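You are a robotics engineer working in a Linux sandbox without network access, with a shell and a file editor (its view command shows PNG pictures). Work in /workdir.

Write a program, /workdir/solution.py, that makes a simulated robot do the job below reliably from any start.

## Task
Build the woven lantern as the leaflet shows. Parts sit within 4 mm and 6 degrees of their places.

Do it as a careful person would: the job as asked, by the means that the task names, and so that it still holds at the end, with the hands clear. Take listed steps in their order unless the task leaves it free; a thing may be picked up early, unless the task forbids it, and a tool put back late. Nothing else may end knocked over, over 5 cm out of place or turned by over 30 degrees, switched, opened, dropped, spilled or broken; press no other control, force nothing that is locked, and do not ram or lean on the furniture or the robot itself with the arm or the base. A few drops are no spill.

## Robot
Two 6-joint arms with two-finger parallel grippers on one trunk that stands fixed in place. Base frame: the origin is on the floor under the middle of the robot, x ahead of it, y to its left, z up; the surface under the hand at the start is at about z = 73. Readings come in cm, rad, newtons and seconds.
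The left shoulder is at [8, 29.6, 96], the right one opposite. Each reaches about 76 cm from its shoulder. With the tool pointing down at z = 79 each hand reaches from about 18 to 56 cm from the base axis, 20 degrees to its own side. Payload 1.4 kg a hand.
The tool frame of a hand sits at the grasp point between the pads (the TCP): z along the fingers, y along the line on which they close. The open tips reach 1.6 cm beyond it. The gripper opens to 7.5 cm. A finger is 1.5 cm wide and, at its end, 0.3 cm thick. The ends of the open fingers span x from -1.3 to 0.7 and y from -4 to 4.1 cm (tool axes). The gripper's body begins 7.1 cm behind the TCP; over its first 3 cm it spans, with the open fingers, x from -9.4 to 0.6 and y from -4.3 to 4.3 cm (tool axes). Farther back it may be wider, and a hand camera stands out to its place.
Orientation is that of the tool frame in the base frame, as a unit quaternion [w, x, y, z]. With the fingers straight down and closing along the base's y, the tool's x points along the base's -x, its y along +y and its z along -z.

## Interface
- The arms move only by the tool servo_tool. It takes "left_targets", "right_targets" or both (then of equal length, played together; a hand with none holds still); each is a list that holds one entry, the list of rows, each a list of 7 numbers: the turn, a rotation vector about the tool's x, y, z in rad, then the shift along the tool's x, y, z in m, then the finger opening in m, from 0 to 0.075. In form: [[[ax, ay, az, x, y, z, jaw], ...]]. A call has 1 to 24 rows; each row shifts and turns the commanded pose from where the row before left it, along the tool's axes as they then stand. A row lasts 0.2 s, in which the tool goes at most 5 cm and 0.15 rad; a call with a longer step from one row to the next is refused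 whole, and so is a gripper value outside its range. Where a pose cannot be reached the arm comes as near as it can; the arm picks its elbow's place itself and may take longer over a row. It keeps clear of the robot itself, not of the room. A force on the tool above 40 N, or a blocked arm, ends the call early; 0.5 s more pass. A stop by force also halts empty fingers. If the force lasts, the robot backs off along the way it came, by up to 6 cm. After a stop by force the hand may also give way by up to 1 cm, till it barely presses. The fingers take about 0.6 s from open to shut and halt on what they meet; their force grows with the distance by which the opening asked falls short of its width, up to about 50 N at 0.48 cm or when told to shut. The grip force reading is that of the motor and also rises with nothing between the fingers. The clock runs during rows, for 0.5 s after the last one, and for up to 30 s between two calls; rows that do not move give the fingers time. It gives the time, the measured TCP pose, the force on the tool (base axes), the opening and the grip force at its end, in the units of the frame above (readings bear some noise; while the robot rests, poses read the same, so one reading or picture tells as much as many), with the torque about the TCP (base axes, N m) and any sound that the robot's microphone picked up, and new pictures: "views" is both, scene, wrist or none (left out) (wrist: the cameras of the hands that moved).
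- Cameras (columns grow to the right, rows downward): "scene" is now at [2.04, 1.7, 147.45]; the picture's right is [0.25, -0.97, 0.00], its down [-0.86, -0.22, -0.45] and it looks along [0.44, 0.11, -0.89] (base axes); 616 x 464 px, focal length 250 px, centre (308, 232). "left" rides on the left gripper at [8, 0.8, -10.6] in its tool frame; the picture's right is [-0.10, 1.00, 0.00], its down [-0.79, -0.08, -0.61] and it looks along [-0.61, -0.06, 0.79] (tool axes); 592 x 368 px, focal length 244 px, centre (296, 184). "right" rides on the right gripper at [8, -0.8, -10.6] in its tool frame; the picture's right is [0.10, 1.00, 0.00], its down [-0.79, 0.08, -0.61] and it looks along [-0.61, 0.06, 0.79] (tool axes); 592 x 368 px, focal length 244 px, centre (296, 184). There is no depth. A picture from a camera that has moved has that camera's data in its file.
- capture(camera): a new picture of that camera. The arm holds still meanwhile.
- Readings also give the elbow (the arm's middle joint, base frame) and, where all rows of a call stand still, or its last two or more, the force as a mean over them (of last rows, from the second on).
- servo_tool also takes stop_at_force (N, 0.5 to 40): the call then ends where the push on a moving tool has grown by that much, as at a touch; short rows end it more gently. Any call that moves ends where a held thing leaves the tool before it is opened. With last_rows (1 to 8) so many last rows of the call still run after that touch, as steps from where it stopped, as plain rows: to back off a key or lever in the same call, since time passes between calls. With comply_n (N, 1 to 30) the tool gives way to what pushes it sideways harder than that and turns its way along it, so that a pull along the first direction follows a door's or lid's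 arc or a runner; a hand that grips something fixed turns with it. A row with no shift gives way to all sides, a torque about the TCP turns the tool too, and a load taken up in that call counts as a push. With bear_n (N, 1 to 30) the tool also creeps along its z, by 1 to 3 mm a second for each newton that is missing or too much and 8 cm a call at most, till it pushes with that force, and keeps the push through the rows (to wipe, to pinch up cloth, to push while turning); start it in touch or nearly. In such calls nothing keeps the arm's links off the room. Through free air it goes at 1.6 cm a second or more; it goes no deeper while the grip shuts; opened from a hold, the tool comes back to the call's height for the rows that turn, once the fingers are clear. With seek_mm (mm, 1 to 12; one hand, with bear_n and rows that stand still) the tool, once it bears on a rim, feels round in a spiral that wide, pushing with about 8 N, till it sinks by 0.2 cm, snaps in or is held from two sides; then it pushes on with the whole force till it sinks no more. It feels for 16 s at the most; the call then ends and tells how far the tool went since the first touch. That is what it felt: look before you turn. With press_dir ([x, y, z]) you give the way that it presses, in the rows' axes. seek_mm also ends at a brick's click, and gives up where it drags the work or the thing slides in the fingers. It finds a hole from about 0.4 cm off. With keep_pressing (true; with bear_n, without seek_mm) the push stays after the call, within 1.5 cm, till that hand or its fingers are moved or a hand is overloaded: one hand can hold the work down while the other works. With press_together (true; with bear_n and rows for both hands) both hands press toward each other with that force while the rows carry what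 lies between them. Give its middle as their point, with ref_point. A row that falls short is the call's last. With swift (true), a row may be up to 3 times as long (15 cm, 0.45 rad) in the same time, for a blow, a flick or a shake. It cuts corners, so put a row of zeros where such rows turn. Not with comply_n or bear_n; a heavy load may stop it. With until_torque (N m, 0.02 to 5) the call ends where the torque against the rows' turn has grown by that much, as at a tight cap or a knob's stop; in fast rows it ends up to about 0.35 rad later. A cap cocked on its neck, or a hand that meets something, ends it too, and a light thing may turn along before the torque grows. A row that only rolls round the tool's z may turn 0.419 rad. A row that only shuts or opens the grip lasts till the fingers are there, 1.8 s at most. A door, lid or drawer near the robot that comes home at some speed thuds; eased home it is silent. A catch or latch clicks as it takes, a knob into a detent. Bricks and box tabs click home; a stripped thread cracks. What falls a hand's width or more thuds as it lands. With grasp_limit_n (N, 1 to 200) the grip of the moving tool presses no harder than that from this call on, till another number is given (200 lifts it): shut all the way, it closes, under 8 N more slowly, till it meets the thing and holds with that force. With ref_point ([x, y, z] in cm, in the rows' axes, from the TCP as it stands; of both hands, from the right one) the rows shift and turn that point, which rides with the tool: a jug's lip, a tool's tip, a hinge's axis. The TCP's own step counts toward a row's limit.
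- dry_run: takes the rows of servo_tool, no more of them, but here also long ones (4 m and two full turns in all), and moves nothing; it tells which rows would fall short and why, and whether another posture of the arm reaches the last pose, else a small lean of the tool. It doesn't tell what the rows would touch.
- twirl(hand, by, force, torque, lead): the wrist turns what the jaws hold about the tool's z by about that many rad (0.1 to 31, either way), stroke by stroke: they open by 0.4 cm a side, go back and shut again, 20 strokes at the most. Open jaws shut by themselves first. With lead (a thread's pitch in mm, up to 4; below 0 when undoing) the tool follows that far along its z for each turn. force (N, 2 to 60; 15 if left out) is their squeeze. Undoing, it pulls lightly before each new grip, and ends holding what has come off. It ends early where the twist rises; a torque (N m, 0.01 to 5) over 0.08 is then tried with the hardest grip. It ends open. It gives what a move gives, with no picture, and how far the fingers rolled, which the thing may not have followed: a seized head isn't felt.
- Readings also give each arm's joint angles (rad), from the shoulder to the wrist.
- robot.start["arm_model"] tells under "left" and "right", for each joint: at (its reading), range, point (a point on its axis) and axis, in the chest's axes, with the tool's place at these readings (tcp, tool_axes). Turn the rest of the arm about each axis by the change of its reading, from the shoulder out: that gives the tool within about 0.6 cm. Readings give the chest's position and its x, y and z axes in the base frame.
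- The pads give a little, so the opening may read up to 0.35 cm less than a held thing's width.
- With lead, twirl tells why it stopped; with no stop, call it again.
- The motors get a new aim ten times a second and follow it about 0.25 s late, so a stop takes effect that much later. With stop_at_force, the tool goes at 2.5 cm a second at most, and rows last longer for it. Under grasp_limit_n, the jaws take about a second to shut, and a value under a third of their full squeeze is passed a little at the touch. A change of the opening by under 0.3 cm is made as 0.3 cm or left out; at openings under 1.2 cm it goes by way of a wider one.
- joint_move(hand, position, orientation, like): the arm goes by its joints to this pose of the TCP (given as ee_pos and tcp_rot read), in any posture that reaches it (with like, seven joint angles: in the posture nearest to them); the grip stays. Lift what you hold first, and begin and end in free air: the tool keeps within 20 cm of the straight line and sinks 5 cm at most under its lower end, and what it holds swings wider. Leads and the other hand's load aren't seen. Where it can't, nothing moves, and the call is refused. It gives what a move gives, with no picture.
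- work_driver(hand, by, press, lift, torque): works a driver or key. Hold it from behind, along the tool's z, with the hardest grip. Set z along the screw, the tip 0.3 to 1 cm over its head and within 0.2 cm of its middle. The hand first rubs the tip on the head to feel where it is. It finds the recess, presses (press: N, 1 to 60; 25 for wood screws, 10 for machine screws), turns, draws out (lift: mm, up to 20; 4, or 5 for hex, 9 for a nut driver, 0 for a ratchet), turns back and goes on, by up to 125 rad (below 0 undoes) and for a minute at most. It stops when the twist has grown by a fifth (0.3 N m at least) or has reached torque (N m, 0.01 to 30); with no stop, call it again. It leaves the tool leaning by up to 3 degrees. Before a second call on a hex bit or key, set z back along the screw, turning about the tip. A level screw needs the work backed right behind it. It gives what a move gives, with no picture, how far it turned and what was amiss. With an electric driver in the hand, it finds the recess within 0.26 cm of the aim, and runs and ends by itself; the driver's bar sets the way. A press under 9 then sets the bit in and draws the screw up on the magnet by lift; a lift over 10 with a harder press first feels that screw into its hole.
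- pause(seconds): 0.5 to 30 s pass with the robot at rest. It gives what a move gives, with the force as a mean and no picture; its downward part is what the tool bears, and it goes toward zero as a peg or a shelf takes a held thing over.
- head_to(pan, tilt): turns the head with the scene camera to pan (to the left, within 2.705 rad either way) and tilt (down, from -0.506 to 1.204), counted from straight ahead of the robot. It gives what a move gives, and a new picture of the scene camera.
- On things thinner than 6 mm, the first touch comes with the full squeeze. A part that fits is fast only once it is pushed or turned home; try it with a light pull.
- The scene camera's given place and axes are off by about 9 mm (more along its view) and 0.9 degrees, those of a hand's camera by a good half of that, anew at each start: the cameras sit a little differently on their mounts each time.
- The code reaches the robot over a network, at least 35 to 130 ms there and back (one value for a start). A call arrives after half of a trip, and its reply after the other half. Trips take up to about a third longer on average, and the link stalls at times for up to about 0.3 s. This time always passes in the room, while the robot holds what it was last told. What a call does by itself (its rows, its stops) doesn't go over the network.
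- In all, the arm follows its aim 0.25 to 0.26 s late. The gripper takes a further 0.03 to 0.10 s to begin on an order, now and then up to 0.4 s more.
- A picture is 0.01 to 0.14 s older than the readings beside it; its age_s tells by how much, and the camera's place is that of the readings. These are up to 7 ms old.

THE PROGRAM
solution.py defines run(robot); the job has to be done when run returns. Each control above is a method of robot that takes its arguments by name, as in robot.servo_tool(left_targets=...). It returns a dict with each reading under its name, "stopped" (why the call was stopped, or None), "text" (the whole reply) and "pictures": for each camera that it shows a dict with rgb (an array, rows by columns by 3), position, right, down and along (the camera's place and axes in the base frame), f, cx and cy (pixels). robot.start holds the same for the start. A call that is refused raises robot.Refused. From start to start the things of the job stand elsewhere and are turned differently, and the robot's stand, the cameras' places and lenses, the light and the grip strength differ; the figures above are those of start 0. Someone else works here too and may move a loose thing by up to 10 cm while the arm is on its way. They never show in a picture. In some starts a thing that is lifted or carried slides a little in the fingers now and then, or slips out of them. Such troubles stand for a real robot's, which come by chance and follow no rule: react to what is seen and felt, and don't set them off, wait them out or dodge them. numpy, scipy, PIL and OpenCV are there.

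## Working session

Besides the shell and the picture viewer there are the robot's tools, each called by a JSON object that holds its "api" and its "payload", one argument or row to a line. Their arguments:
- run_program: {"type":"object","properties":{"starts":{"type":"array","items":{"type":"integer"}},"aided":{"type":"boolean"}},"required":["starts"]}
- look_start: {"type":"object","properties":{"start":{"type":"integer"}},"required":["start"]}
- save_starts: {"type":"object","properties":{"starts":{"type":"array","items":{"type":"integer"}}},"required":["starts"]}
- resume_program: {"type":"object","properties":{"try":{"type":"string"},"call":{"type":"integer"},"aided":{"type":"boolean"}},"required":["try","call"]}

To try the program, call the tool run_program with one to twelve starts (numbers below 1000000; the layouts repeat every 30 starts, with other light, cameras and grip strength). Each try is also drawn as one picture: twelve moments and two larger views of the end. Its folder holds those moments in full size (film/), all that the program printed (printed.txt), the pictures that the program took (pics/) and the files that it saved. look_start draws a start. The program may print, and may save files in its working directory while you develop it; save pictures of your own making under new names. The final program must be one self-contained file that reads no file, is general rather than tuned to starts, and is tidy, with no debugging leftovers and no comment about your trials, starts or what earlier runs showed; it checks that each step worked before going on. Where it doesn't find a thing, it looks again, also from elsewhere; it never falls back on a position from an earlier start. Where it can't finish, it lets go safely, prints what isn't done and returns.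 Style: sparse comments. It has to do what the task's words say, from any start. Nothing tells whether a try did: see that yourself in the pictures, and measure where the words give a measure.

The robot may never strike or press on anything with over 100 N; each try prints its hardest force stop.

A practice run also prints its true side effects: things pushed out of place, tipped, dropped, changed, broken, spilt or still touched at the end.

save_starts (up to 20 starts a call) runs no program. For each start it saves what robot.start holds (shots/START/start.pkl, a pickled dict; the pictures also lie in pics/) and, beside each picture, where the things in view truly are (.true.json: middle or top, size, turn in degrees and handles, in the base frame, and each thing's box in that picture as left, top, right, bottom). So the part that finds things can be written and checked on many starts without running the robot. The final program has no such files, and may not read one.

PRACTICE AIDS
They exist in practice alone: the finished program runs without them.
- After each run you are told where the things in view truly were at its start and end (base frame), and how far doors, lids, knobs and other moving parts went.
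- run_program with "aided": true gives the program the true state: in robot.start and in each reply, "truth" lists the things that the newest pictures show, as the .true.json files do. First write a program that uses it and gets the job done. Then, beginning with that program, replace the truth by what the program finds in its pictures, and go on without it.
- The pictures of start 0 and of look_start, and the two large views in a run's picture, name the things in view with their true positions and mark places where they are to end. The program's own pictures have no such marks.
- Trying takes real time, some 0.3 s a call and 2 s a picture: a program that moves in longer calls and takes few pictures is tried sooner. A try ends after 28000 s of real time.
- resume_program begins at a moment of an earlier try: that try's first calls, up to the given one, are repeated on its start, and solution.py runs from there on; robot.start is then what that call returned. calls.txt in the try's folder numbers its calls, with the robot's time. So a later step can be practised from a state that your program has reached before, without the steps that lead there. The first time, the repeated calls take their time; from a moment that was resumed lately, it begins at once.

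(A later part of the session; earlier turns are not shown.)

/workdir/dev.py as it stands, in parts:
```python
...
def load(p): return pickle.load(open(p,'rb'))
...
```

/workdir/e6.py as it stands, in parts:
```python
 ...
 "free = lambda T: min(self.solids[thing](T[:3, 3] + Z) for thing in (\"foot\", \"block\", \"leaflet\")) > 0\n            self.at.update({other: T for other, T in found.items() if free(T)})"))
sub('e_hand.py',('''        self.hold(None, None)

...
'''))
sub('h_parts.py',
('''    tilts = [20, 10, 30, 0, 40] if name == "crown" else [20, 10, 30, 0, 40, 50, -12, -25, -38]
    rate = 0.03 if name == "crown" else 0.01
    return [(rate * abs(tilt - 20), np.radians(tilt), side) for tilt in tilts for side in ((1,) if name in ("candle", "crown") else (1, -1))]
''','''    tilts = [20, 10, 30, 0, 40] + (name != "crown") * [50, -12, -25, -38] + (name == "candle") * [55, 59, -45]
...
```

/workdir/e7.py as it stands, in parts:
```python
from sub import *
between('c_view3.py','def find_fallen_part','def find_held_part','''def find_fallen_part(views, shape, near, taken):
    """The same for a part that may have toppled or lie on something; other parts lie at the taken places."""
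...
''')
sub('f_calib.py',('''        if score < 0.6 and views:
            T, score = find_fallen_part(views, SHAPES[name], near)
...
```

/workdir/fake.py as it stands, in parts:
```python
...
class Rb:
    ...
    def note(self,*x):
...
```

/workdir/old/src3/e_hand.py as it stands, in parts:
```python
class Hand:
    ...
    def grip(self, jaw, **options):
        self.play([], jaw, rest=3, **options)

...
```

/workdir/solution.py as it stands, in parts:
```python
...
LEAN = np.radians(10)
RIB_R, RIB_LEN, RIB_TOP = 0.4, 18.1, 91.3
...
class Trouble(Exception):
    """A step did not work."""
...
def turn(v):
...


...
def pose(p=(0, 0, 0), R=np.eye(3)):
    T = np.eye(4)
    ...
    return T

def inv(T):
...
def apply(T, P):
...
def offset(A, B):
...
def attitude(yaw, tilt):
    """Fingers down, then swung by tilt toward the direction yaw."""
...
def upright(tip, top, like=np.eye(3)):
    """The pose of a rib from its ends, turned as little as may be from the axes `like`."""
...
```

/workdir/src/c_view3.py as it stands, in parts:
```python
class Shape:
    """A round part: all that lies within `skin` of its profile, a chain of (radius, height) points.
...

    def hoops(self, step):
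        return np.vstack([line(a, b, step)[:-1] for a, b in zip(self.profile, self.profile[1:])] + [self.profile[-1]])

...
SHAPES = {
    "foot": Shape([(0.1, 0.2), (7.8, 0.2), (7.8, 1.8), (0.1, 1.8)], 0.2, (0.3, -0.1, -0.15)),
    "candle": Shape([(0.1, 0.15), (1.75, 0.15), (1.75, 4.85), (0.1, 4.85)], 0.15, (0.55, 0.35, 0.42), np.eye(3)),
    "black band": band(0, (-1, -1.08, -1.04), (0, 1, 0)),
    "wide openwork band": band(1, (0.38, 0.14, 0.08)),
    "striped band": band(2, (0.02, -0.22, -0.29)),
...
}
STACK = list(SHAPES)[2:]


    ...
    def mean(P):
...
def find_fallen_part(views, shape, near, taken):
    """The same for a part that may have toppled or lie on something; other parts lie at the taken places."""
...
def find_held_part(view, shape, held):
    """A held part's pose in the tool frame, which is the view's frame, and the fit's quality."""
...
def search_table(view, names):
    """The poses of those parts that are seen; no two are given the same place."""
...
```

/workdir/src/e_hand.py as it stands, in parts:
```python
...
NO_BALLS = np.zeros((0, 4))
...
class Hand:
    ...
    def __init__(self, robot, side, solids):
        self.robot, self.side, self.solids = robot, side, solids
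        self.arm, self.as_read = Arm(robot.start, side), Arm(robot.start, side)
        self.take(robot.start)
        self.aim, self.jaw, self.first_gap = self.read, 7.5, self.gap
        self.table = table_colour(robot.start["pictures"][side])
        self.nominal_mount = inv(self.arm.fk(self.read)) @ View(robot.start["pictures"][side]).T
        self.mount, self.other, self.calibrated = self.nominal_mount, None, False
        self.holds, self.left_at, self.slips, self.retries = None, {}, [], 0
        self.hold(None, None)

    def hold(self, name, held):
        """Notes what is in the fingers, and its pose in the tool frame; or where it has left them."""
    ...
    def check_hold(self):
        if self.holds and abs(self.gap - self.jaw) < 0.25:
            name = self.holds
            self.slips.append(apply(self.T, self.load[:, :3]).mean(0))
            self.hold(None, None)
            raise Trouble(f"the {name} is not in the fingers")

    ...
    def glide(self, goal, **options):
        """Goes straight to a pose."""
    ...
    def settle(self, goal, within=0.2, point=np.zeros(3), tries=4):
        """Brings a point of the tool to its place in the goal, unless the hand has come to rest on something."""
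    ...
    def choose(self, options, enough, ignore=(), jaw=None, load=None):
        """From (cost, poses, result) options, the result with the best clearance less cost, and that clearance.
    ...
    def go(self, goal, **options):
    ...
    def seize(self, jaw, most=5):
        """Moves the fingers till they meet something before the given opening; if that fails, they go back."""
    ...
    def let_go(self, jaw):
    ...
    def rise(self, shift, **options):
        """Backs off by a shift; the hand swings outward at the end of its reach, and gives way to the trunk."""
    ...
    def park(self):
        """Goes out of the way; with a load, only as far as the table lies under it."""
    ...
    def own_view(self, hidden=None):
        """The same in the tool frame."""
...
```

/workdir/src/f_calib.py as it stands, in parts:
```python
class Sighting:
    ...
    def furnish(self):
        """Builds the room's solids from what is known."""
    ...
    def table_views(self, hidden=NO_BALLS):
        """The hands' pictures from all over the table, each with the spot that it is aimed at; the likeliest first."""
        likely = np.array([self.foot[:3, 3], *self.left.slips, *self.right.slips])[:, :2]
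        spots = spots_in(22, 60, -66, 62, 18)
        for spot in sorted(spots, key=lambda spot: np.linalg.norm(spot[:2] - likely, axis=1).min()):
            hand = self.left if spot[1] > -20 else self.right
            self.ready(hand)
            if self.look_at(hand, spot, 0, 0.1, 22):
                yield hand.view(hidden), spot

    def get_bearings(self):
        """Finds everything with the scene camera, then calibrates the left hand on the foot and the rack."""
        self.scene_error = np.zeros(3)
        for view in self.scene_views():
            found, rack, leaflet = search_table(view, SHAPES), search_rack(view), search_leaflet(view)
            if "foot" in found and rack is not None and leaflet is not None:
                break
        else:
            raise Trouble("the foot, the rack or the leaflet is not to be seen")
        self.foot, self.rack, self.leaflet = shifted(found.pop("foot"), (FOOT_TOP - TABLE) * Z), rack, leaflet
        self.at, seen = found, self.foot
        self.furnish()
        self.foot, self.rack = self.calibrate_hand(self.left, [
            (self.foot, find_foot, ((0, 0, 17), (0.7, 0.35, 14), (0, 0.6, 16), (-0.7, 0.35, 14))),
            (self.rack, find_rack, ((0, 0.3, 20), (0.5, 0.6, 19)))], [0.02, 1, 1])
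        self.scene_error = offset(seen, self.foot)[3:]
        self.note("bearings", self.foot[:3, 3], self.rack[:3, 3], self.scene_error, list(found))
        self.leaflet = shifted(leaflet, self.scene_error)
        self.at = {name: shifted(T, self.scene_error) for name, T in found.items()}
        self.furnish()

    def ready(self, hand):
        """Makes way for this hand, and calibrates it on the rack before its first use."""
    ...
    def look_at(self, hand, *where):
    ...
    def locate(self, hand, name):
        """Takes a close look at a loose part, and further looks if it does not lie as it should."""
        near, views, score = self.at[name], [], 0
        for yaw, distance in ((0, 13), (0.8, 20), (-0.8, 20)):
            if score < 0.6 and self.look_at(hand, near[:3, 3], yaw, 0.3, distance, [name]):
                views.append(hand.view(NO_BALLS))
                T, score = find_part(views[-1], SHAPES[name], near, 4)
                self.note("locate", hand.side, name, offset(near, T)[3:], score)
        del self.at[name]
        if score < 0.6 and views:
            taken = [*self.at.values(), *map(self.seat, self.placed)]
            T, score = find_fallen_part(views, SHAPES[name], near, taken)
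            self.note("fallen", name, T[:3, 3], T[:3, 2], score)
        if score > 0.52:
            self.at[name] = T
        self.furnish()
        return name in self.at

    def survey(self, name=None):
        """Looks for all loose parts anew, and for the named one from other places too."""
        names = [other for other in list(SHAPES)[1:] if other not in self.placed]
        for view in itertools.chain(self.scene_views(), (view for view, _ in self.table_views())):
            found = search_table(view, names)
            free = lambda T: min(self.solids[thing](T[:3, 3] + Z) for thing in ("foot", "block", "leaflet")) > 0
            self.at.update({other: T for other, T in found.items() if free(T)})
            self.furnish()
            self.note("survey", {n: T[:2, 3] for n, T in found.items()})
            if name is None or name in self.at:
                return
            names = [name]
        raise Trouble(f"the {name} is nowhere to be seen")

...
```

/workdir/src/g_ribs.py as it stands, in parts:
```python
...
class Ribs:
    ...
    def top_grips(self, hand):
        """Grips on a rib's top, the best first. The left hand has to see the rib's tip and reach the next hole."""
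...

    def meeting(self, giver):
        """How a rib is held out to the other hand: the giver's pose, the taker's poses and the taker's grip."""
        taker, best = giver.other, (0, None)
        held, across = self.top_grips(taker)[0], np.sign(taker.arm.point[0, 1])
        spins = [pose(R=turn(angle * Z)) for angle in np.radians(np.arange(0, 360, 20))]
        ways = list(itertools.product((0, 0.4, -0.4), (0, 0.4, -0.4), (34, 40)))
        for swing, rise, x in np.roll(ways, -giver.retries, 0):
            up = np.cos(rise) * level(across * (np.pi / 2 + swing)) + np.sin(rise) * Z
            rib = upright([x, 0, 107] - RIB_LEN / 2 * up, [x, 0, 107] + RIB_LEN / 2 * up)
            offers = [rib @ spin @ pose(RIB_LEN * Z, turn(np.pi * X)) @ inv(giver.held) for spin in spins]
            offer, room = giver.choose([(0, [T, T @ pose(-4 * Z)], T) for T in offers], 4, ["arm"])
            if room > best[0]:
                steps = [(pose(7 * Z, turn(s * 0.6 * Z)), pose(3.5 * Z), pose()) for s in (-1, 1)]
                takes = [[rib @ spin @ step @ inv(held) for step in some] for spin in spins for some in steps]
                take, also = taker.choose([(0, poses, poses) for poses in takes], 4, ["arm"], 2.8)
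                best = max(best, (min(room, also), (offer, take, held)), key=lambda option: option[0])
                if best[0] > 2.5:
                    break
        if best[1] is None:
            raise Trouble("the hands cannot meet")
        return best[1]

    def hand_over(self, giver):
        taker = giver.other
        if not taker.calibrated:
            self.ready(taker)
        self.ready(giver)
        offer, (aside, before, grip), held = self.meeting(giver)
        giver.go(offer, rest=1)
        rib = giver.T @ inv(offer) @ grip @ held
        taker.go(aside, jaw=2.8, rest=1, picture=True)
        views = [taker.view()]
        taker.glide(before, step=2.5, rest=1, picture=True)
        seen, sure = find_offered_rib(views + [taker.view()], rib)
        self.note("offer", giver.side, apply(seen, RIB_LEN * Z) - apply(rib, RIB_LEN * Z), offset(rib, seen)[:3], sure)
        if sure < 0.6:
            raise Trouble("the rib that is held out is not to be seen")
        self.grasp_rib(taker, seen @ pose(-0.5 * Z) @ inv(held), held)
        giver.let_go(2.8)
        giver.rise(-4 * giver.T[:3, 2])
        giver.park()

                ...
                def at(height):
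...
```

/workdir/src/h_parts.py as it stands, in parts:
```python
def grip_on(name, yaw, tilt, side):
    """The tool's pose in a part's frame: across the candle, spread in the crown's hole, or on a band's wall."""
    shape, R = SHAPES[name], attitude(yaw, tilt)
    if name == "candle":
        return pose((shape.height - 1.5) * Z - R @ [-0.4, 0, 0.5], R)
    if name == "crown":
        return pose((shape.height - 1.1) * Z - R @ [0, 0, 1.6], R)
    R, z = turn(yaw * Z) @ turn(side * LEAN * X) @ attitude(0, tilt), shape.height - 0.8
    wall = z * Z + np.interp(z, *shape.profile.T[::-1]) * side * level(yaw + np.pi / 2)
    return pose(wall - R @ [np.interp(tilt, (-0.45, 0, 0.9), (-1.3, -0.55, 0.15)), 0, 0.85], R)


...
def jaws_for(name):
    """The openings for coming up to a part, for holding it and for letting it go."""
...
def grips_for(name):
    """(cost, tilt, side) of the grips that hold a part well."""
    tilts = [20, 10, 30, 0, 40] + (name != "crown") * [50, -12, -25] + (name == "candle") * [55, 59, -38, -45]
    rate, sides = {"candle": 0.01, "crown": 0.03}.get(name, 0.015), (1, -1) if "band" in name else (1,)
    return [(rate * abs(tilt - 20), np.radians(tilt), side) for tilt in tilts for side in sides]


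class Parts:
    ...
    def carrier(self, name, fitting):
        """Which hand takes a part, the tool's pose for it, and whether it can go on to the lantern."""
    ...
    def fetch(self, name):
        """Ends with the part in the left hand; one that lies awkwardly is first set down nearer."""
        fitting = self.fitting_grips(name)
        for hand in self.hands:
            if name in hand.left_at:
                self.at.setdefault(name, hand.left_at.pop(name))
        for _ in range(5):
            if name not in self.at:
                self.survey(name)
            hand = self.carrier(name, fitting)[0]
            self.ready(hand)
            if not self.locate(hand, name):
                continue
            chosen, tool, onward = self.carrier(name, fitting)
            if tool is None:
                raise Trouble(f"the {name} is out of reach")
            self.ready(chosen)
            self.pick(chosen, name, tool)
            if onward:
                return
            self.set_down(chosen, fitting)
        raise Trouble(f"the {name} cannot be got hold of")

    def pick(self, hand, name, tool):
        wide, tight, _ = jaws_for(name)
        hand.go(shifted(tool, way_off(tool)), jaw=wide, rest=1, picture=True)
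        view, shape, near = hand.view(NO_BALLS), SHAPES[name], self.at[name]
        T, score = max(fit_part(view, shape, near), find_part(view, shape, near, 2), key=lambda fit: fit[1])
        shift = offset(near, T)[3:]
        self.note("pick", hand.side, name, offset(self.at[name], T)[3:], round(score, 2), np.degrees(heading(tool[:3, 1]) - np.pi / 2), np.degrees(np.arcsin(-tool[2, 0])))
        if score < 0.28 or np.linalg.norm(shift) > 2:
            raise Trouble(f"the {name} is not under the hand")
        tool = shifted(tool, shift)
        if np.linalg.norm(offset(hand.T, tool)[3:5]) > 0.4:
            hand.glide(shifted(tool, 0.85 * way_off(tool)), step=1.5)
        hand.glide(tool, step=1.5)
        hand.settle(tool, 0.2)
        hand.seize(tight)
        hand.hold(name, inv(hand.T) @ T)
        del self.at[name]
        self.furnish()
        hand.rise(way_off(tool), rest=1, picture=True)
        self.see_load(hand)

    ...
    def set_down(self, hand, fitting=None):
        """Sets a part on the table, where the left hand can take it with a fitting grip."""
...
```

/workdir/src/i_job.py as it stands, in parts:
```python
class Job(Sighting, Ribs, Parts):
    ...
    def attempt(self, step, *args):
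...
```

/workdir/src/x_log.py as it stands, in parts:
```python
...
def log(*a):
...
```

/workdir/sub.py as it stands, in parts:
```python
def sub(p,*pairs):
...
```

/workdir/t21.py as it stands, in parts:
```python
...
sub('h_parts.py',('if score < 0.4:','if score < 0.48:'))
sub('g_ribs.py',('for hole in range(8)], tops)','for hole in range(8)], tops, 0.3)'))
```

View /workdir/pics/a.png

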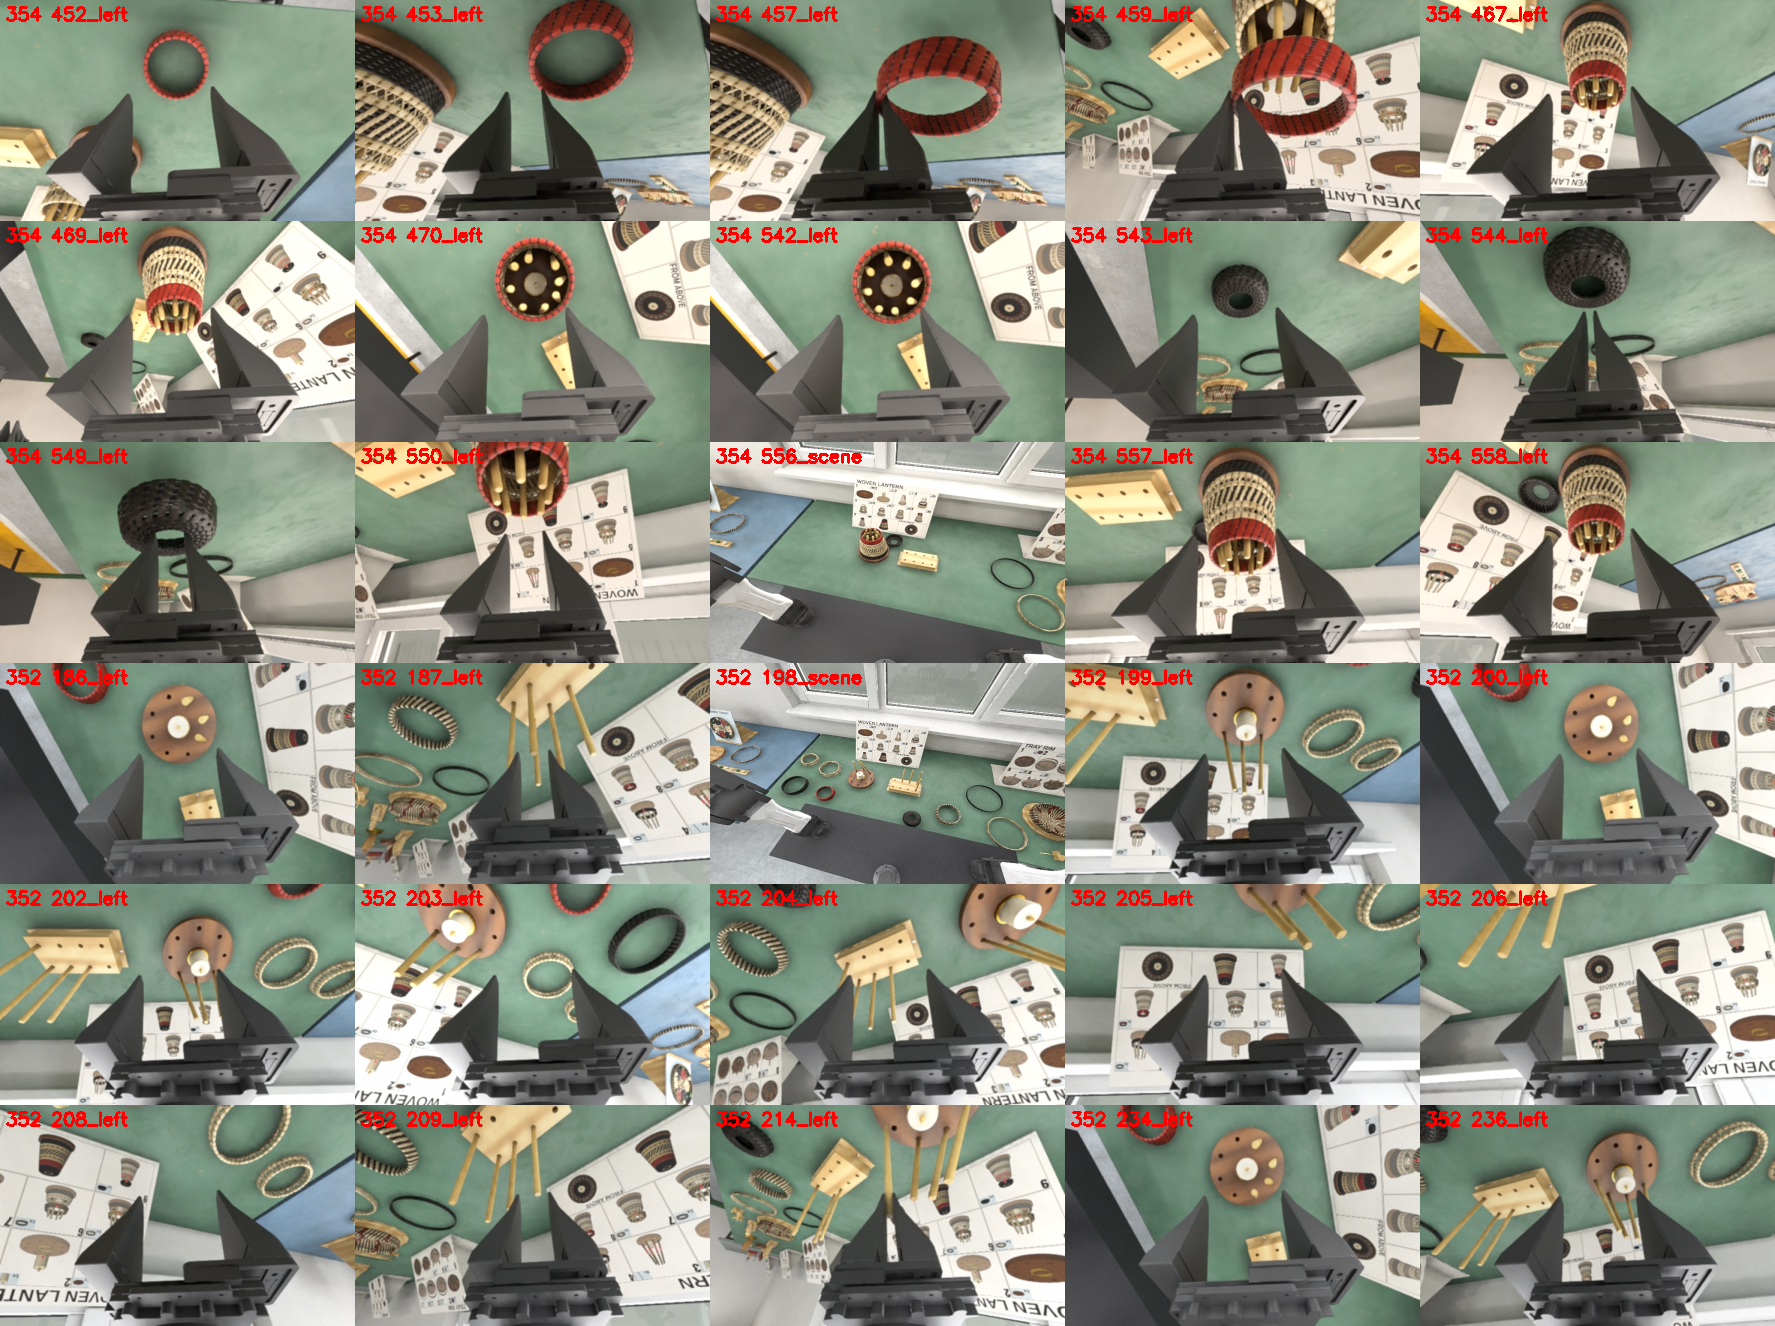

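```bash
cd /workdir; cat > q.py <<'EOF'
from sub import sub
sub('c_view3.py',
('''    def hoops(self, step):''','''    def upturned(self):
        return Shape(self.profile[::-1] * [1, -1] + [0, self.height], self.skin, self.tint, self.mix)

    def hoops(self, step):'''),
('''STACK = list(SHAPES)[2:]
''','''PARTS = list(SHAPES)
STACK = PARTS[2:]
UPTURNED = {name: "upturned " + name for name in STACK}
SHAPES.update({other: SHAPES[name].upturned() for name, other in UPTURNED.items()})
'''))
sub('e_hand.py',
("self.holds, self.left_at, self.slips, self.retries = None, {}, [], 0","self.holds, self.left_at, self.slips, self.retries = None, {}, {}, 0"),
("self.slips.append(apply(self.T, self.load[:, :3]).mean(0))","self.slips[name] = apply(self.T, self.load[:, :3]).mean(0)"))
sub('f_calib.py',
("*self.left.slips, *self.right.slips]","*self.left.slips.values(), *self.right.slips.values()]"),
("search_table(view, SHAPES)","search_table(view, PARTS)"),
("list(SHAPES)[1:]","PARTS[1:]"),
('''        near, views, score = self.at[name], [], 0
''','''        near, views, score = self.at[name], [], 0
        enough = np.inf if name in {*self.left.slips, *self.right.slips} & set(STACK) else 0.6
'''),
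("            if score < 0.6 and self.look_at(","            if score < enough and self.look_at("),
('''        if score < 0.6 and views:
''','''        if score < enough and views:
'''),
('''            self.note("fallen", name, T[:3, 3], T[:3, 2], score)
''','''            self.note("fallen", name, T[:3, 3], T[:3, 2], score)
            other, also = find_fallen_part(views, SHAPES[UPTURNED[name]], near, taken) if name in STACK else (T, 0)
            self.note("upturned?", other[:3, 3], other[:3, 2], also)
            if also > score + 0.04:
                name, T, score = UPTURNED[name], other, also
'''),
('''        """Takes a close look at a loose part, and further looks if it does not lie as it should."""''',
'''        """Takes a close look at a loose part, and further looks if it has fallen or does not lie as it should."""'''))
sub('g_ribs.py',
('''    def meeting(self, giver):
        """How a rib is held out to the other hand: the giver's pose, the taker's poses and the taker's grip."""
        taker, best = giver.other, (0, None)
        held, across = self.top_grips(taker)[0], np.sign(taker.arm.point[0, 1])
''','''    def meeting(self, giver, held, length):
        """How a load is held out for the other hand to take it by its far end: the giver's pose and the taker's."""
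        taker, best = giver.other, (0, None)
        across = np.sign(taker.arm.point[0, 1])
'''),
('''            rib = upright([x, 0, 107] - RIB_LEN / 2 * up, [x, 0, 107] + RIB_LEN / 2 * up)
            offers = [rib @ spin @ pose(RIB_LEN * Z, turn(np.pi * X)) @ inv(giver.held) for spin in spins]
''','''            load = upright([x, 0, 107] - length / 2 * up, [x, 0, 107] + length / 2 * up)
            offers = [load @ spin @ pose(length * Z, turn(np.pi * X)) @ inv(giver.held) for spin in spins]
'''),
('''[[rib @ spin @ step @ inv(held) for step in some] for spin in spins for some in steps]
                take, also = taker.choose([(0, poses, poses) for poses in takes], 4, ["arm"], 2.8)
                best = max(best, (min(room, also), (offer, take, held)), key=lambda option: option[0])
''','''[[load @ spin @ step @ inv(held) for step in some] for spin in spins for some in steps]
                takes = [poses for poses in takes if np.linalg.norm(offset(offer, poses[-1])[3:]) > 3.5]
                take, also = taker.choose([(0, poses, poses) for poses in takes], 4, ["arm"], 2.8)
                best = max(best, (min(room, also), (offer, take)), key=lambda option: option[0])
'''),
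('''    def hand_over(self, giver):
        taker = giver.other
        if not taker.calibrated:
            self.ready(taker)
        self.ready(giver)
        offer, (aside, before, grip), held = self.meeting(giver)
        giver.go(offer, rest=1)
        rib = giver.T @ inv(offer) @ grip @ held
''','''    def hand_over(self, giver):
        taker = giver.other
        if not taker.calibrated:
            self.ready(taker)
        self.ready(giver)
        held = self.top_grips(taker)[0]
        offer, (aside, before, grip) = self.meeting(giver, held, RIB_LEN)
        giver.go(offer, rest=1)
        rib = giver.T @ inv(offer) @ grip @ held
'''))
sub('h_parts.py',
('''    R, z = turn(yaw * Z) @ turn(side * LEAN * X) @ attitude(0, tilt), shape.height - 0.8
''','''    lean = LEAN if name in STACK else -LEAN
    R, z = turn(yaw * Z) @ turn(side * lean * X) @ attitude(0, tilt), shape.height - 0.8
'''),
('''(1, -1) if "band" in name else (1,)''','''(1,) if name in ("candle", "crown") else (1, -1)'''),
('''                self.at.setdefault(name, hand.left_at.pop(name))
''','''                self.at.setdefault(name, hand.left_at.pop(name))
        if UPTURNED.get(name) in self.at:
            self.at[name] = self.at.pop(UPTURNED[name])
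            self.furnish()
'''),
('''            if not self.locate(hand, name):
                continue
''','''            if not self.locate(hand, name):
                continue
            if name not in self.at:
                self.set_down(self.turn_over(name), fitting)
                continue
'''),
('''    def pick(self, hand, name, tool):
''','''    def turn_over(self, name):
        """Lifts a part that lies upside down, and passes it to the other hand, which is returned."""
        upturned, shape, (wide, tight, _) = UPTURNED[name], SHAPES[name], jaws_for(name)
        for hand in self.hands:
            self.ready(hand)
        giver, tool, _ = self.carrier(upturned, [])
        if tool is None:
            raise Trouble(f"the {upturned} is out of reach")
        self.ready(giver)
        self.pick(giver, upturned, tool)
        taker, held = giver.other, inv(grip_on(name, 0, np.radians(20), 1))
        offer, (aside, before, grip) = self.meeting(giver, held, shape.height)
        giver.go(offer, rest=1)
        part = giver.T @ inv(offer) @ grip @ held
        taker.go(aside, jaw=wide)
        taker.glide(before, step=2.5, rest=1, picture=True)
        seen, quality = find_held_part(taker.own_view(NO_BALLS), shape, inv(taker.T) @ part)
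        self.note("offer", name, offset(part, taker.T @ seen), round(quality, 2))
        if quality > 0.4:
            part = taker.T @ seen
        taker.glide(part @ pose(2 * Z) @ inv(held), step=1.5)
        taker.glide(part @ inv(held), step=1)
        taker.settle(part @ inv(held), 0.2)
        taker.seize(tight)
        taker.hold(name, inv(taker.T) @ part)
        giver.let_go(2)
        giver.rise(-5 * part[:3, 2])
        giver.park()
        return taker

    def pick(self, hand, name, tool):
'''))
EOF
python3 q.py; grep -n "SHAPES" src/c_view*.py src/d_room.py src/i_job.py | cut -c1-170; grep -h " offer " runs/04[78]_*/out.txt | head -14
cat > src/z_flip.py <<'EOF'
# flip a part onto its back with the same routine, then recover it
def build(self):
    self.attempt(self.get_bearings)
    k=int(abs(self.foot[0,3]*7+self.foot[1,3]*3))
    name=PICK(self)
    log('TEST',name)
    up=UPTURNED[name]
    g=globals(); go,jf=g['grip_on'],g['jaws_for']
    UPTURNED[up]=name
    self.locate(self.left,name) if self.at[name][1,3]>-15 else None
    self.set_down(self.turn_over(up))
    del UPTURNED[up]
    self.left.slips[name]=self.at[up][:3,3]
    log('NOW UPTURNED')
    self.survey()
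    def step():
        self.fetch(name); self.set_down(self.left); self.locate(self.left,name)
    self.attempt(step)
def PICK(self):
    x=self.foot[0,3]
    return 'crown' if x>41 else 'red band' if x>34 else 'wide openwork band' if x>30 else 'black band'
Job.build=build
EOF
python3 build.py dev z_flip.py; python3 -c "import ast;ast.parse(open('solution.py').read())"
```

```text
src/c_view3.py:54:SHAPES = {
src/c_view3.py:64:PARTS = list(SHAPES)
src/c_view3.py:67:SHAPES.update({other: SHAPES[name].upturned() for name, other in UPTURNED.items()})
src/c_view3.py:111:    if shape is SHAPES["candle"]:
src/c_view3.py:120:    for lean in (0, np.pi / 2) if shape is SHAPES["candle"] else (0, 0.15, 0.35):
src/c_view3.py:149:        best = matcher(view, SHAPES[name].tint)
src/c_view3.py:151:            inside, outside = SHAPES[name].template(view.eye - corner - [6, 6, 0])
src/c_view3.py:156:        apart = all(np.linalg.norm(spot - T[:3, 3]) > SHAPES[other].radius for other, T in found.items())
src/i_job.py:40:                if hand.holds in SHAPES:
201 offer right [-0.53  0.8  -0.08] [0.   0.   0.02] 1.822071474349753
239 offer right [-0.65  0.69  0.07] [0.02 0.   0.04] 1.8164987887140938
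286 offer right [-0.73  0.69 -0.03] [0.02 0.   0.06] 1.7862438970921648
201 offer right [-1.22  1.12  0.01] [0.   0.   0.01] 1.7302112790536623
250 offer right [-1.18  1.02 -0.04] [0.01 0.   0.02] 1.8572495462068455
287 offer right [-1.2   1.13 -0.13] [-0. -0.  0.] 1.656440829611905
239 offer right [-1.05  1.18 -0.55] [0.   0.   0.07] 1.671969144393233
104 offer right [-0.47  0.89 -0.03] [0.02 0.   0.03] 1.3919403060245983
143 offer right [-0.26  1.2  -0.04] [ 0. -0.  0.] 1.3872496913243064
181 offer right [-0.34  1.   -0.05] [0.01 0.   0.01] 1.4111429821741623
219 offer right [-0.36  1.61 -0.09] [ 0.02 -0.    0.02] 1.6159050088706008
257 offer right [-0.42  1.4  -0.14] [0.   0.   0.01] 1.7456511688646925
297 offer right [-0.11  1.1  -0.26] [-0.    0.   -0.01] 1.810456340850761
119 offer right [-0.26  0.8  -0.47] [-0.    0.    0.01] 1.9102960404797982
```

{"api": "run_program", "payload": {
  "starts": [354,350,338,358,360],
  "aided": true
}}

```text
start 354: the program ran to its end; ended at 379 s after 87 calls; force stops 0; side effects: none; picture: runs/061_start354/film.png
truly, at the start (base frame, cm): drilled lantern foot middle [49.1, 19.9, 74.5], turned 72.0 degrees; battery candle middle [33.0, 15.2, 76.3], turned 125.0 degrees; cane rib middle [45.5, 3.3, 82.5], turned 90.0 degrees; cane rib middle [45.5, -0.9, 82.5], turned 90.0 degrees; cane rib middle [45.5, -5.1, 82.5], turned 90.0 degrees; cane rib middle [45.5, -9.3, 82.5], turned 90.0 degrees; cane rib middle [50.5, 3.3, 82.5], turned 90.0 degrees; cane rib middle [50.5, -0.9, 82.5], turned 90.0 degrees; cane rib middle [50.5, -5.1, 82.5], turned 90.0 degrees; cane rib middle [50.5, -9.3, 82.5], turned 90.0 degrees; black lantern band middle [31.5, 60.9, 74.5], turned 89.0 degrees;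 wide openwork band middle [52.6, 43.2, 74.5], turned -109.0 degrees; striped lantern band middle [50.6, -21.9, 74.5], turned 21.0 degrees; narrow openwork band middle [52.3, 62.1, 74.5], turned -49.0 degrees; red lantern band middle [28.0, 34.4, 74.5], turned 17.0 degrees; black lantern crown middle [32.6, -22.0, 74.3], turned -87.0 degrees
truly, at the end (base frame, cm): drilled lantern foot middle [49.1, 19.9, 74.5], turned 72.0 degrees; battery candle middle [33.0, 15.2, 76.3], turned 125.0 degrees; cane rib middle [45.5, 3.3, 82.5], turned 90.0 degrees; cane rib middle [45.5, -0.9, 82.5], turned 90.0 degrees; cane rib middle [45.5, -5.1, 82.5], turned 90.0 degrees; cane rib middle [45.5, -9.3, 82.5], turned 90.0 degrees; cane rib middle [50.5, 3.3, 82.5], turned 90.0 degrees; cane rib middle [50.5, -0.9, 82.5], turned 90.0 degrees; cane rib middle [50.5, -5.1, 82.5], turned 90.0 degrees; cane rib middle [50.5, -9.3, 82.5], turned 90.0 degrees; black lantern band middle [31.5, 60.9, 74.5], turned 89.0 degrees; wide openwork band middle [52.6, 43.2, 74.5], turned -109.0 degrees; striped lantern band middle [50.6, -21.9, 74.5], turned 21.0 degrees; narrow openwork band middle [52.3, 62.1, 74.5], turned -49.0 degrees; red lantern band middle [28.0, 34.4, 74.5], turned 17.0 degrees; black lantern crown middle [33.1, -0.4, 74.3], turned 55.0 degrees
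The lantern is built.

start 350: the program ran to its end; ended at 383 s after 93 calls; force stops 0; side effects: none; picture: runs/061_start350/film.png
truly, at the start (base frame, cm): drilled lantern foot middle [42.2, 17.7, 74.5], turned 112.0 degrees; battery candle middle [19.9, 21.6, 76.3], turned -171.0 degrees; cane rib middle [40.5, 3.3, 82.5], turned 90.0 degrees; cane rib middle [40.5, -0.9, 82.5], turned 90.0 degrees; cane rib middle [40.5, -5.1, 82.5], turned 90.0 degrees; cane rib middle [40.5, -9.3, 82.5], turned 90.0 degrees; cane rib middle [45.5, 3.3, 82.5], turned 90.0 degrees; cane rib middle [45.5, -0.9, 82.5], turned 90.0 degrees; cane rib middle [45.5, -5.1, 82.5], turned 90.0 degrees; cane rib middle [45.5, -9.3, 82.5], turned 90.0 degrees; black lantern band middle [26.0, 61.5, 74.5], turned -109.0 degrees; wide openwork band middle [42.9, 37.6, 74.5], turned 180.0 degrees; striped lantern band middle [25.5, -26.2, 74.5], turned 47.0 degrees; narrow openwork band middle [49.0, 61.4, 74.5], turned 121.0 degrees; red lantern band middle [27.3, 37.5, 74.5], turned 45.0 degrees; black lantern crown middle [28.5, -0.2, 74.3], turned -1.0 degrees
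truly, at the end (base frame, cm): drilled lantern foot middle [42.2, 17.7, 74.5], turned 112.0 degrees; battery candle middle [19.9, 21.6, 76.3], turned -171.0 degrees; cane rib middle [40.5, 3.3, 82.5], turned 90.0 degrees; cane rib middle [40.5, -0.9, 82.5], turned 90.0 degrees; cane rib middle [40.5, -5.1, 82.5], turned 90.0 degrees; cane rib middle [40.5, -9.3, 82.5], turned 90.0 degrees; cane rib middle [45.5, 3.3, 82.5], turned 90.0 degrees; cane rib middle [45.5, -0.9, 82.5], turned 90.0 degrees; cane rib middle [45.5, -5.1, 82.5], turned 90.0 degrees; cane rib middle [45.5, -9.3, 82.5], turned 90.0 degrees; black lantern band middle [26.0, 61.5, 74.5], turned -109.0 degrees; wide openwork band middle [42.9, 37.6, 74.5], turned 180.0 degrees; striped lantern band middle [25.5, -26.2, 74.5], turned 47.0 degrees; narrow openwork band middle [49.0, 61.4, 74.5], turned 121.0 degrees; red lantern band middle [27.3, 37.5, 74.5], turned 45.0 degrees; black lantern crown middle [29.8, -0.8, 74.3], turned -151.0 degrees
The lantern is built.

start 338: the program ran to its end; ended at 318 s after 88 calls; force stops 0; side effects: none; picture: runs/061_start338/film.png
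truly, at the start (base frame, cm): drilled lantern foot middle [35.2, 22.2, 74.5], turned 162.0 degrees; battery candle middle [17.9, 13.0, 76.3], turned 82.0 degrees; cane rib middle [40.5, 3.3, 82.5], turned 90.0 degrees; cane rib middle [40.5, -0.9, 82.5], turned 90.0 degrees; cane rib middle [40.5, -5.1, 82.5], turned 90.0 degrees; cane rib middle [40.5, -9.3, 82.5], turned 90.0 degrees; cane rib middle [45.5, 3.3, 82.5], turned 90.0 degrees; cane rib middle [45.5, -0.9, 82.5], turned 90.0 degrees; cane rib middle [45.5, -5.1, 82.5], turned 90.0 degrees; cane rib middle [45.5, -9.3, 82.5], turned 90.0 degrees; black lantern band middle [33.1, 60.5, 74.5], turned 15.0 degrees; wide openwork band middle [38.7, 41.8, 74.5], turned 101.0 degrees; striped lantern band middle [30.3, -22.2, 74.5], turned 91.0 degrees; narrow openwork band middle [53.0, 61.3, 74.5], turned 154.0 degrees; red lantern band middle [22.3, 39.1, 74.5], turned -178.0 degrees; black lantern crown middle [26.3, -4.2, 74.3], turned -54.0 degrees
truly, at the end (base frame, cm): drilled lantern foot middle [35.2, 22.2, 74.5], turned 162.0 degrees; battery candle middle [17.9, 13.0, 76.3], turned 82.0 degrees; cane rib middle [40.5, 3.3, 82.5], turned 90.0 degrees; cane rib middle [40.5, -0.9, 82.5], turned 90.0 degrees; cane rib middle [40.5, -5.1, 82.5], turned 90.0 degrees; cane rib middle [40.5, -9.3, 82.5], turned 90.0 degrees; cane rib middle [45.5, 3.3, 82.5], turned 90.0 degrees; cane rib middle [45.5, -0.9, 82.5], turned 90.0 degrees; cane rib middle [45.5, -5.1, 82.5], turned 90.0 degrees; cane rib middle [45.5, -9.3, 82.5], turned 90.0 degrees; black lantern band middle [33.1, 60.5, 74.5], turned 15.0 degrees; wide openwork band middle [38.7, 41.8, 74.5], turned 101.0 degrees; striped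 lantern band middle [30.3, -22.2, 74.5], turned 91.0 degrees; narrow openwork band middle [53.0, 61.3, 74.5], turned 154.0 degrees; red lantern band middle [45.3, -21.3, 74.5], turned 108.0 degrees; black lantern crown middle [26.3, -4.2, 74.3], turned -54.0 degrees
Trying again: zero-size array to reduction operation minimum which has no identity.
Trying again: zero-size array to reduction operation minimum which has no identity.
Trying again: zero-size array to reduction operation minimum which has no identity.
Trying again: zero-size array to reduction operation minimum which has no identity.
Trying again: zero-size array to reduction operation minimum which has no identity.
Not finished: zero-size array to reduction operation minimum which has no identity. Ribs missing: 8; parts missing: candle, black band, wide openwork band, striped band, narrow openwork band, red band, crown.

start 358: the program ran to its end; ended at 296 s after 84 calls; force stops 0; side effects: none; picture: runs/061_start358/film.png
truly, at the start (base frame, cm): drilled lantern foot middle [31.8, 21.2, 74.5], turned -6.0 degrees; battery candle middle [55.6, 23.5, 76.3], turned 125.0 degrees; cane rib middle [45.5, 3.3, 82.5], turned 90.0 degrees; cane rib middle [45.5, -0.9, 82.5], turned 90.0 degrees; cane rib middle [45.5, -5.1, 82.5], turned 90.0 degrees; cane rib middle [45.5, -9.3, 82.5], turned 90.0 degrees; cane rib middle [50.5, 3.3, 82.5], turned 90.0 degrees; cane rib middle [50.5, -0.9, 82.5], turned 90.0 degrees; cane rib middle [50.5, -5.1, 82.5], turned 90.0 degrees; cane rib middle [50.5, -9.3, 82.5], turned 90.0 degrees; black lantern band middle [30.4, 56.8, 74.5], turned -91.0 degrees; wide openwork band middle [46.7, 38.8, 74.5], turned -95.0 degrees; striped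 lantern band middle [29.2, -13.3, 74.5], turned -69.0 degrees; narrow openwork band middle [60.6, 57.9, 74.5], turned -105.0 degrees; red lantern band middle [31.2, 38.8, 74.5], turned -72.0 degrees; black lantern crown middle [30.3, 3.3, 74.3], turned -27.0 degrees
truly, at the end (base frame, cm): drilled lantern foot middle [31.8, 21.2, 74.5], turned -6.0 degrees; battery candle middle [55.6, 23.5, 76.3], turned 125.0 degrees; cane rib middle [45.5, 3.3, 82.5], turned 90.0 degrees; cane rib middle [45.5, -0.9, 82.5], turned 90.0 degrees; cane rib middle [45.5, -5.1, 82.5], turned 90.0 degrees; cane rib middle [45.5, -9.3, 82.5], turned 90.0 degrees; cane rib middle [50.5, 3.3, 82.5], turned 90.0 degrees; cane rib middle [50.5, -0.9, 82.5], turned 90.0 degrees; cane rib middle [50.5, -5.1, 82.5], turned 90.0 degrees; cane rib middle [50.5, -9.3, 82.5], turned 90.0 degrees; black lantern band middle [30.4, 56.8, 74.5], turned -91.0 degrees; wide openwork band middle [36.1, -27.6, 74.5], turned 96.0 degrees; striped lantern band middle [29.2, -13.3, 74.5], turned -69.0 degrees; narrow openwork band middle [60.6, 57.9, 74.5], turned -105.0 degrees; red lantern band middle [31.2, 38.8, 74.5], turned -72.0 degrees; black lantern crown middle [30.3, 3.3, 74.3], turned -27.0 degrees
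Trying again: zero-size array to reduction operation minimum which has no identity.
Trying again: zero-size array to reduction operation minimum which has no identity.
Trying again: zero-size array to reduction operation minimum which has no identity.
Trying again: zero-size array to reduction operation minimum which has no identity.
Trying again: zero-size array to reduction operation minimum which has no identity.
Not finished: zero-size array to reduction operation minimum which has no identity. Ribs missing: 8; parts missing: candle, black band, wide openwork band, striped band, narrow openwork band, red band, crown.

start 360: the program ran to its end; ended at 294 s after 84 calls; force stops 0; side effects: none; picture: runs/061_start360/film.png
truly, at the start (base frame, cm): drilled lantern foot middle [28.8, 28.0, 74.5], turned 21.0 degrees; battery candle middle [59.8, -0.4, 76.3], turned -155.0 degrees; cane rib middle [40.5, 8.3, 82.5], turned 90.0 degrees; cane rib middle [40.5, 4.1, 82.5], turned 90.0 degrees; cane rib middle [40.5, -0.1, 82.5], turned 90.0 degrees; cane rib middle [40.5, -4.3, 82.5], turned 90.0 degrees; cane rib middle [45.5, 8.3, 82.5], turned 90.0 degrees; cane rib middle [45.5, 4.1, 82.5], turned 90.0 degrees; cane rib middle [45.5, -0.1, 82.5], turned 90.0 degrees; cane rib middle [45.5, -4.3, 82.5], turned 90.0 degrees; black lantern band middle [29.3, 68.8, 74.5], turned -123.0 degrees; wide openwork band middle [41.4, 50.1, 74.5], turned -93.0 degrees; striped lantern band middle [29.6, -22.0, 74.5], turned -35.0 degrees; narrow openwork band middle [59.6, 63.4, 74.5], turned 109.0 degrees; red lantern band middle [26.9, 50.8, 74.5], turned 85.0 degrees; black lantern crown middle [30.4, 5.5, 74.3], turned 91.0 degrees
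truly, at the end (base frame, cm): drilled lantern foot middle [28.8, 28.0, 74.5], turned 21.0 degrees; battery candle middle [59.8, -0.4, 76.3], turned -155.0 degrees; cane rib middle [40.5, 8.3, 82.5], turned 90.0 degrees; cane rib middle [40.5, 4.1, 82.5], turned 90.0 degrees; cane rib middle [40.5, -0.1, 82.5], turned 90.0 degrees; cane rib middle [40.5, -4.3, 82.5], turned 90.0 degrees; cane rib middle [45.5, 8.3, 82.5], turned 90.0 degrees; cane rib middle [45.5, 4.1, 82.5], turned 90.0 degrees; cane rib middle [45.5, -0.1, 82.5], turned 90.0 degrees; cane rib middle [45.5, -4.3, 82.5], turned 90.0 degrees; black lantern band middle [47.9, -18.6, 74.5], turned -151.0 degrees; wide openwork band middle [41.4, 50.1, 74.5], turned -93.0 degrees; striped lantern band middle [29.6, -22.0, 74.5], turned -35.0 degrees; narrow openwork band middle [59.6, 63.4, 74.5], turned 109.0 degrees; red lantern band middle [26.9, 50.8, 74.5], turned 85.0 degrees; black lantern crown middle [30.4, 5.5, 74.3], turned 91.0 degrees
Trying again: zero-size array to reduction operation minimum which has no identity.
Trying again: zero-size array to reduction operation minimum which has no identity.
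Trying again: zero-size array to reduction operation minimum which has no identity.
Trying again: zero-size array to reduction operation minimum which has no identity.
Trying again: zero-size array to reduction operation minimum which has no identity.
Not finished: zero-size array to reduction operation minimum which has no identity. Ribs missing: 8; parts missing: candle, black band, wide openwork band, striped band, narrow openwork band, red band, crown.
```

```bash
cd /workdir; ls; ls runs | tail -20; cat z_flip.py; wc -l src/*
```

```text
apex.pkl
apex2.pkl
base.py
build.py
cal1.py
cal2.py
cal3.py
dev.py
e1.py
e2.py
e3.py
e4.py
e5.py
e6.py
e7.py
ends.py
ends051.png
ends058.png
ends2.py
ends_a.png
face.pkl
fake.py
fakeall.sh
fin.py
fing.py
guard.pkl
hover.pkl
kin.py
lay.py
lay.txt
lays.pkl
lays.py
leaf.pkl
lg.sh
m1.py
mont.py
offer.pkl
old
ov312.py
pick.pkl
pick2.pkl
picks.pkl
pics
q.py
re312.py
re330.py
rp.py
runs
s1.png
s2.png
sheet.py
sheet2.py
shots
solution.py
src
stack.pkl
start0
sub.py
t1.py
t10.py
t11.py
t12.py
t13.py
t14.py
t15.py
t16.py
t17.py
t18.py
t19.py
t2.py
t20.py
t21.py
t22.py
t23.py
t24.py
t25.py
t26.py
t27.py
t27b.py
t28.py
t29.py
t3.py
t30.py
t31.py
t32.py
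t33.py
t34.py
t35.py
t36.py
t37.py
t38.py
t39.py
t4.py
t40.py
t41.py
t42.py
t43.py
t44.py
t45.py
t46.py
t47.py
t48.py
t49.py
t5.py
t50.py
t51.py
t52.py
t53.py
t54.py
t55.py
t56.py
t57.py
t58.py
t59.py
t6.py
t60.py
t61.py
t62.py
t63.py
t64.py
t65.py
t66.py
t67.py
t68.py
t69.py
t7.py
t70.py
t71.py
t72.py
t73.py
t74.py
t75.py
t76.py
t77.py
t78.py
t79.py
t8.py
t80.py
t81.py
t82.py
t83.py
t84.py
t85.py
t9.py
t90.py
t91.py
t92.py
t93.py
t94.py
t95.py
tf.py
tips.py
tr.py
tr2.py
vis.py
058_start344
058_start345
060_start349
060_start350
060_start351
060_start352
060_start354
060_start355
060_start356
060_start357
060_start358
060_start359
060_start360
060_start374
061_start338
061_start350
061_start354
061_start358
061_start360
fake312
    86 src/a_geom.py
   107 src/b_arm.py
   221 src/c_view.py
   153 src/c_view2.py
   185 src/c_view3.py
    72 src/c_view4.py
    86 src/d_room.py
   228 src/e_hand.py
   184 src/f_calib.py
   334 src/g_ribs.py
   363 src/h_parts.py
    67 src/i_job.py
    21 src/x_log.py
    29 src/y_base.py
    36 src/z_312.py
    21 src/z_312b.py
    22 src/z_apex.py
    24 src/z_drop.py
    22 src/z_flip.py
    17 src/z_probe.py
    21 src/z_slip.py
  2299 totalcat: z_flip.py: No such file or directory
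```

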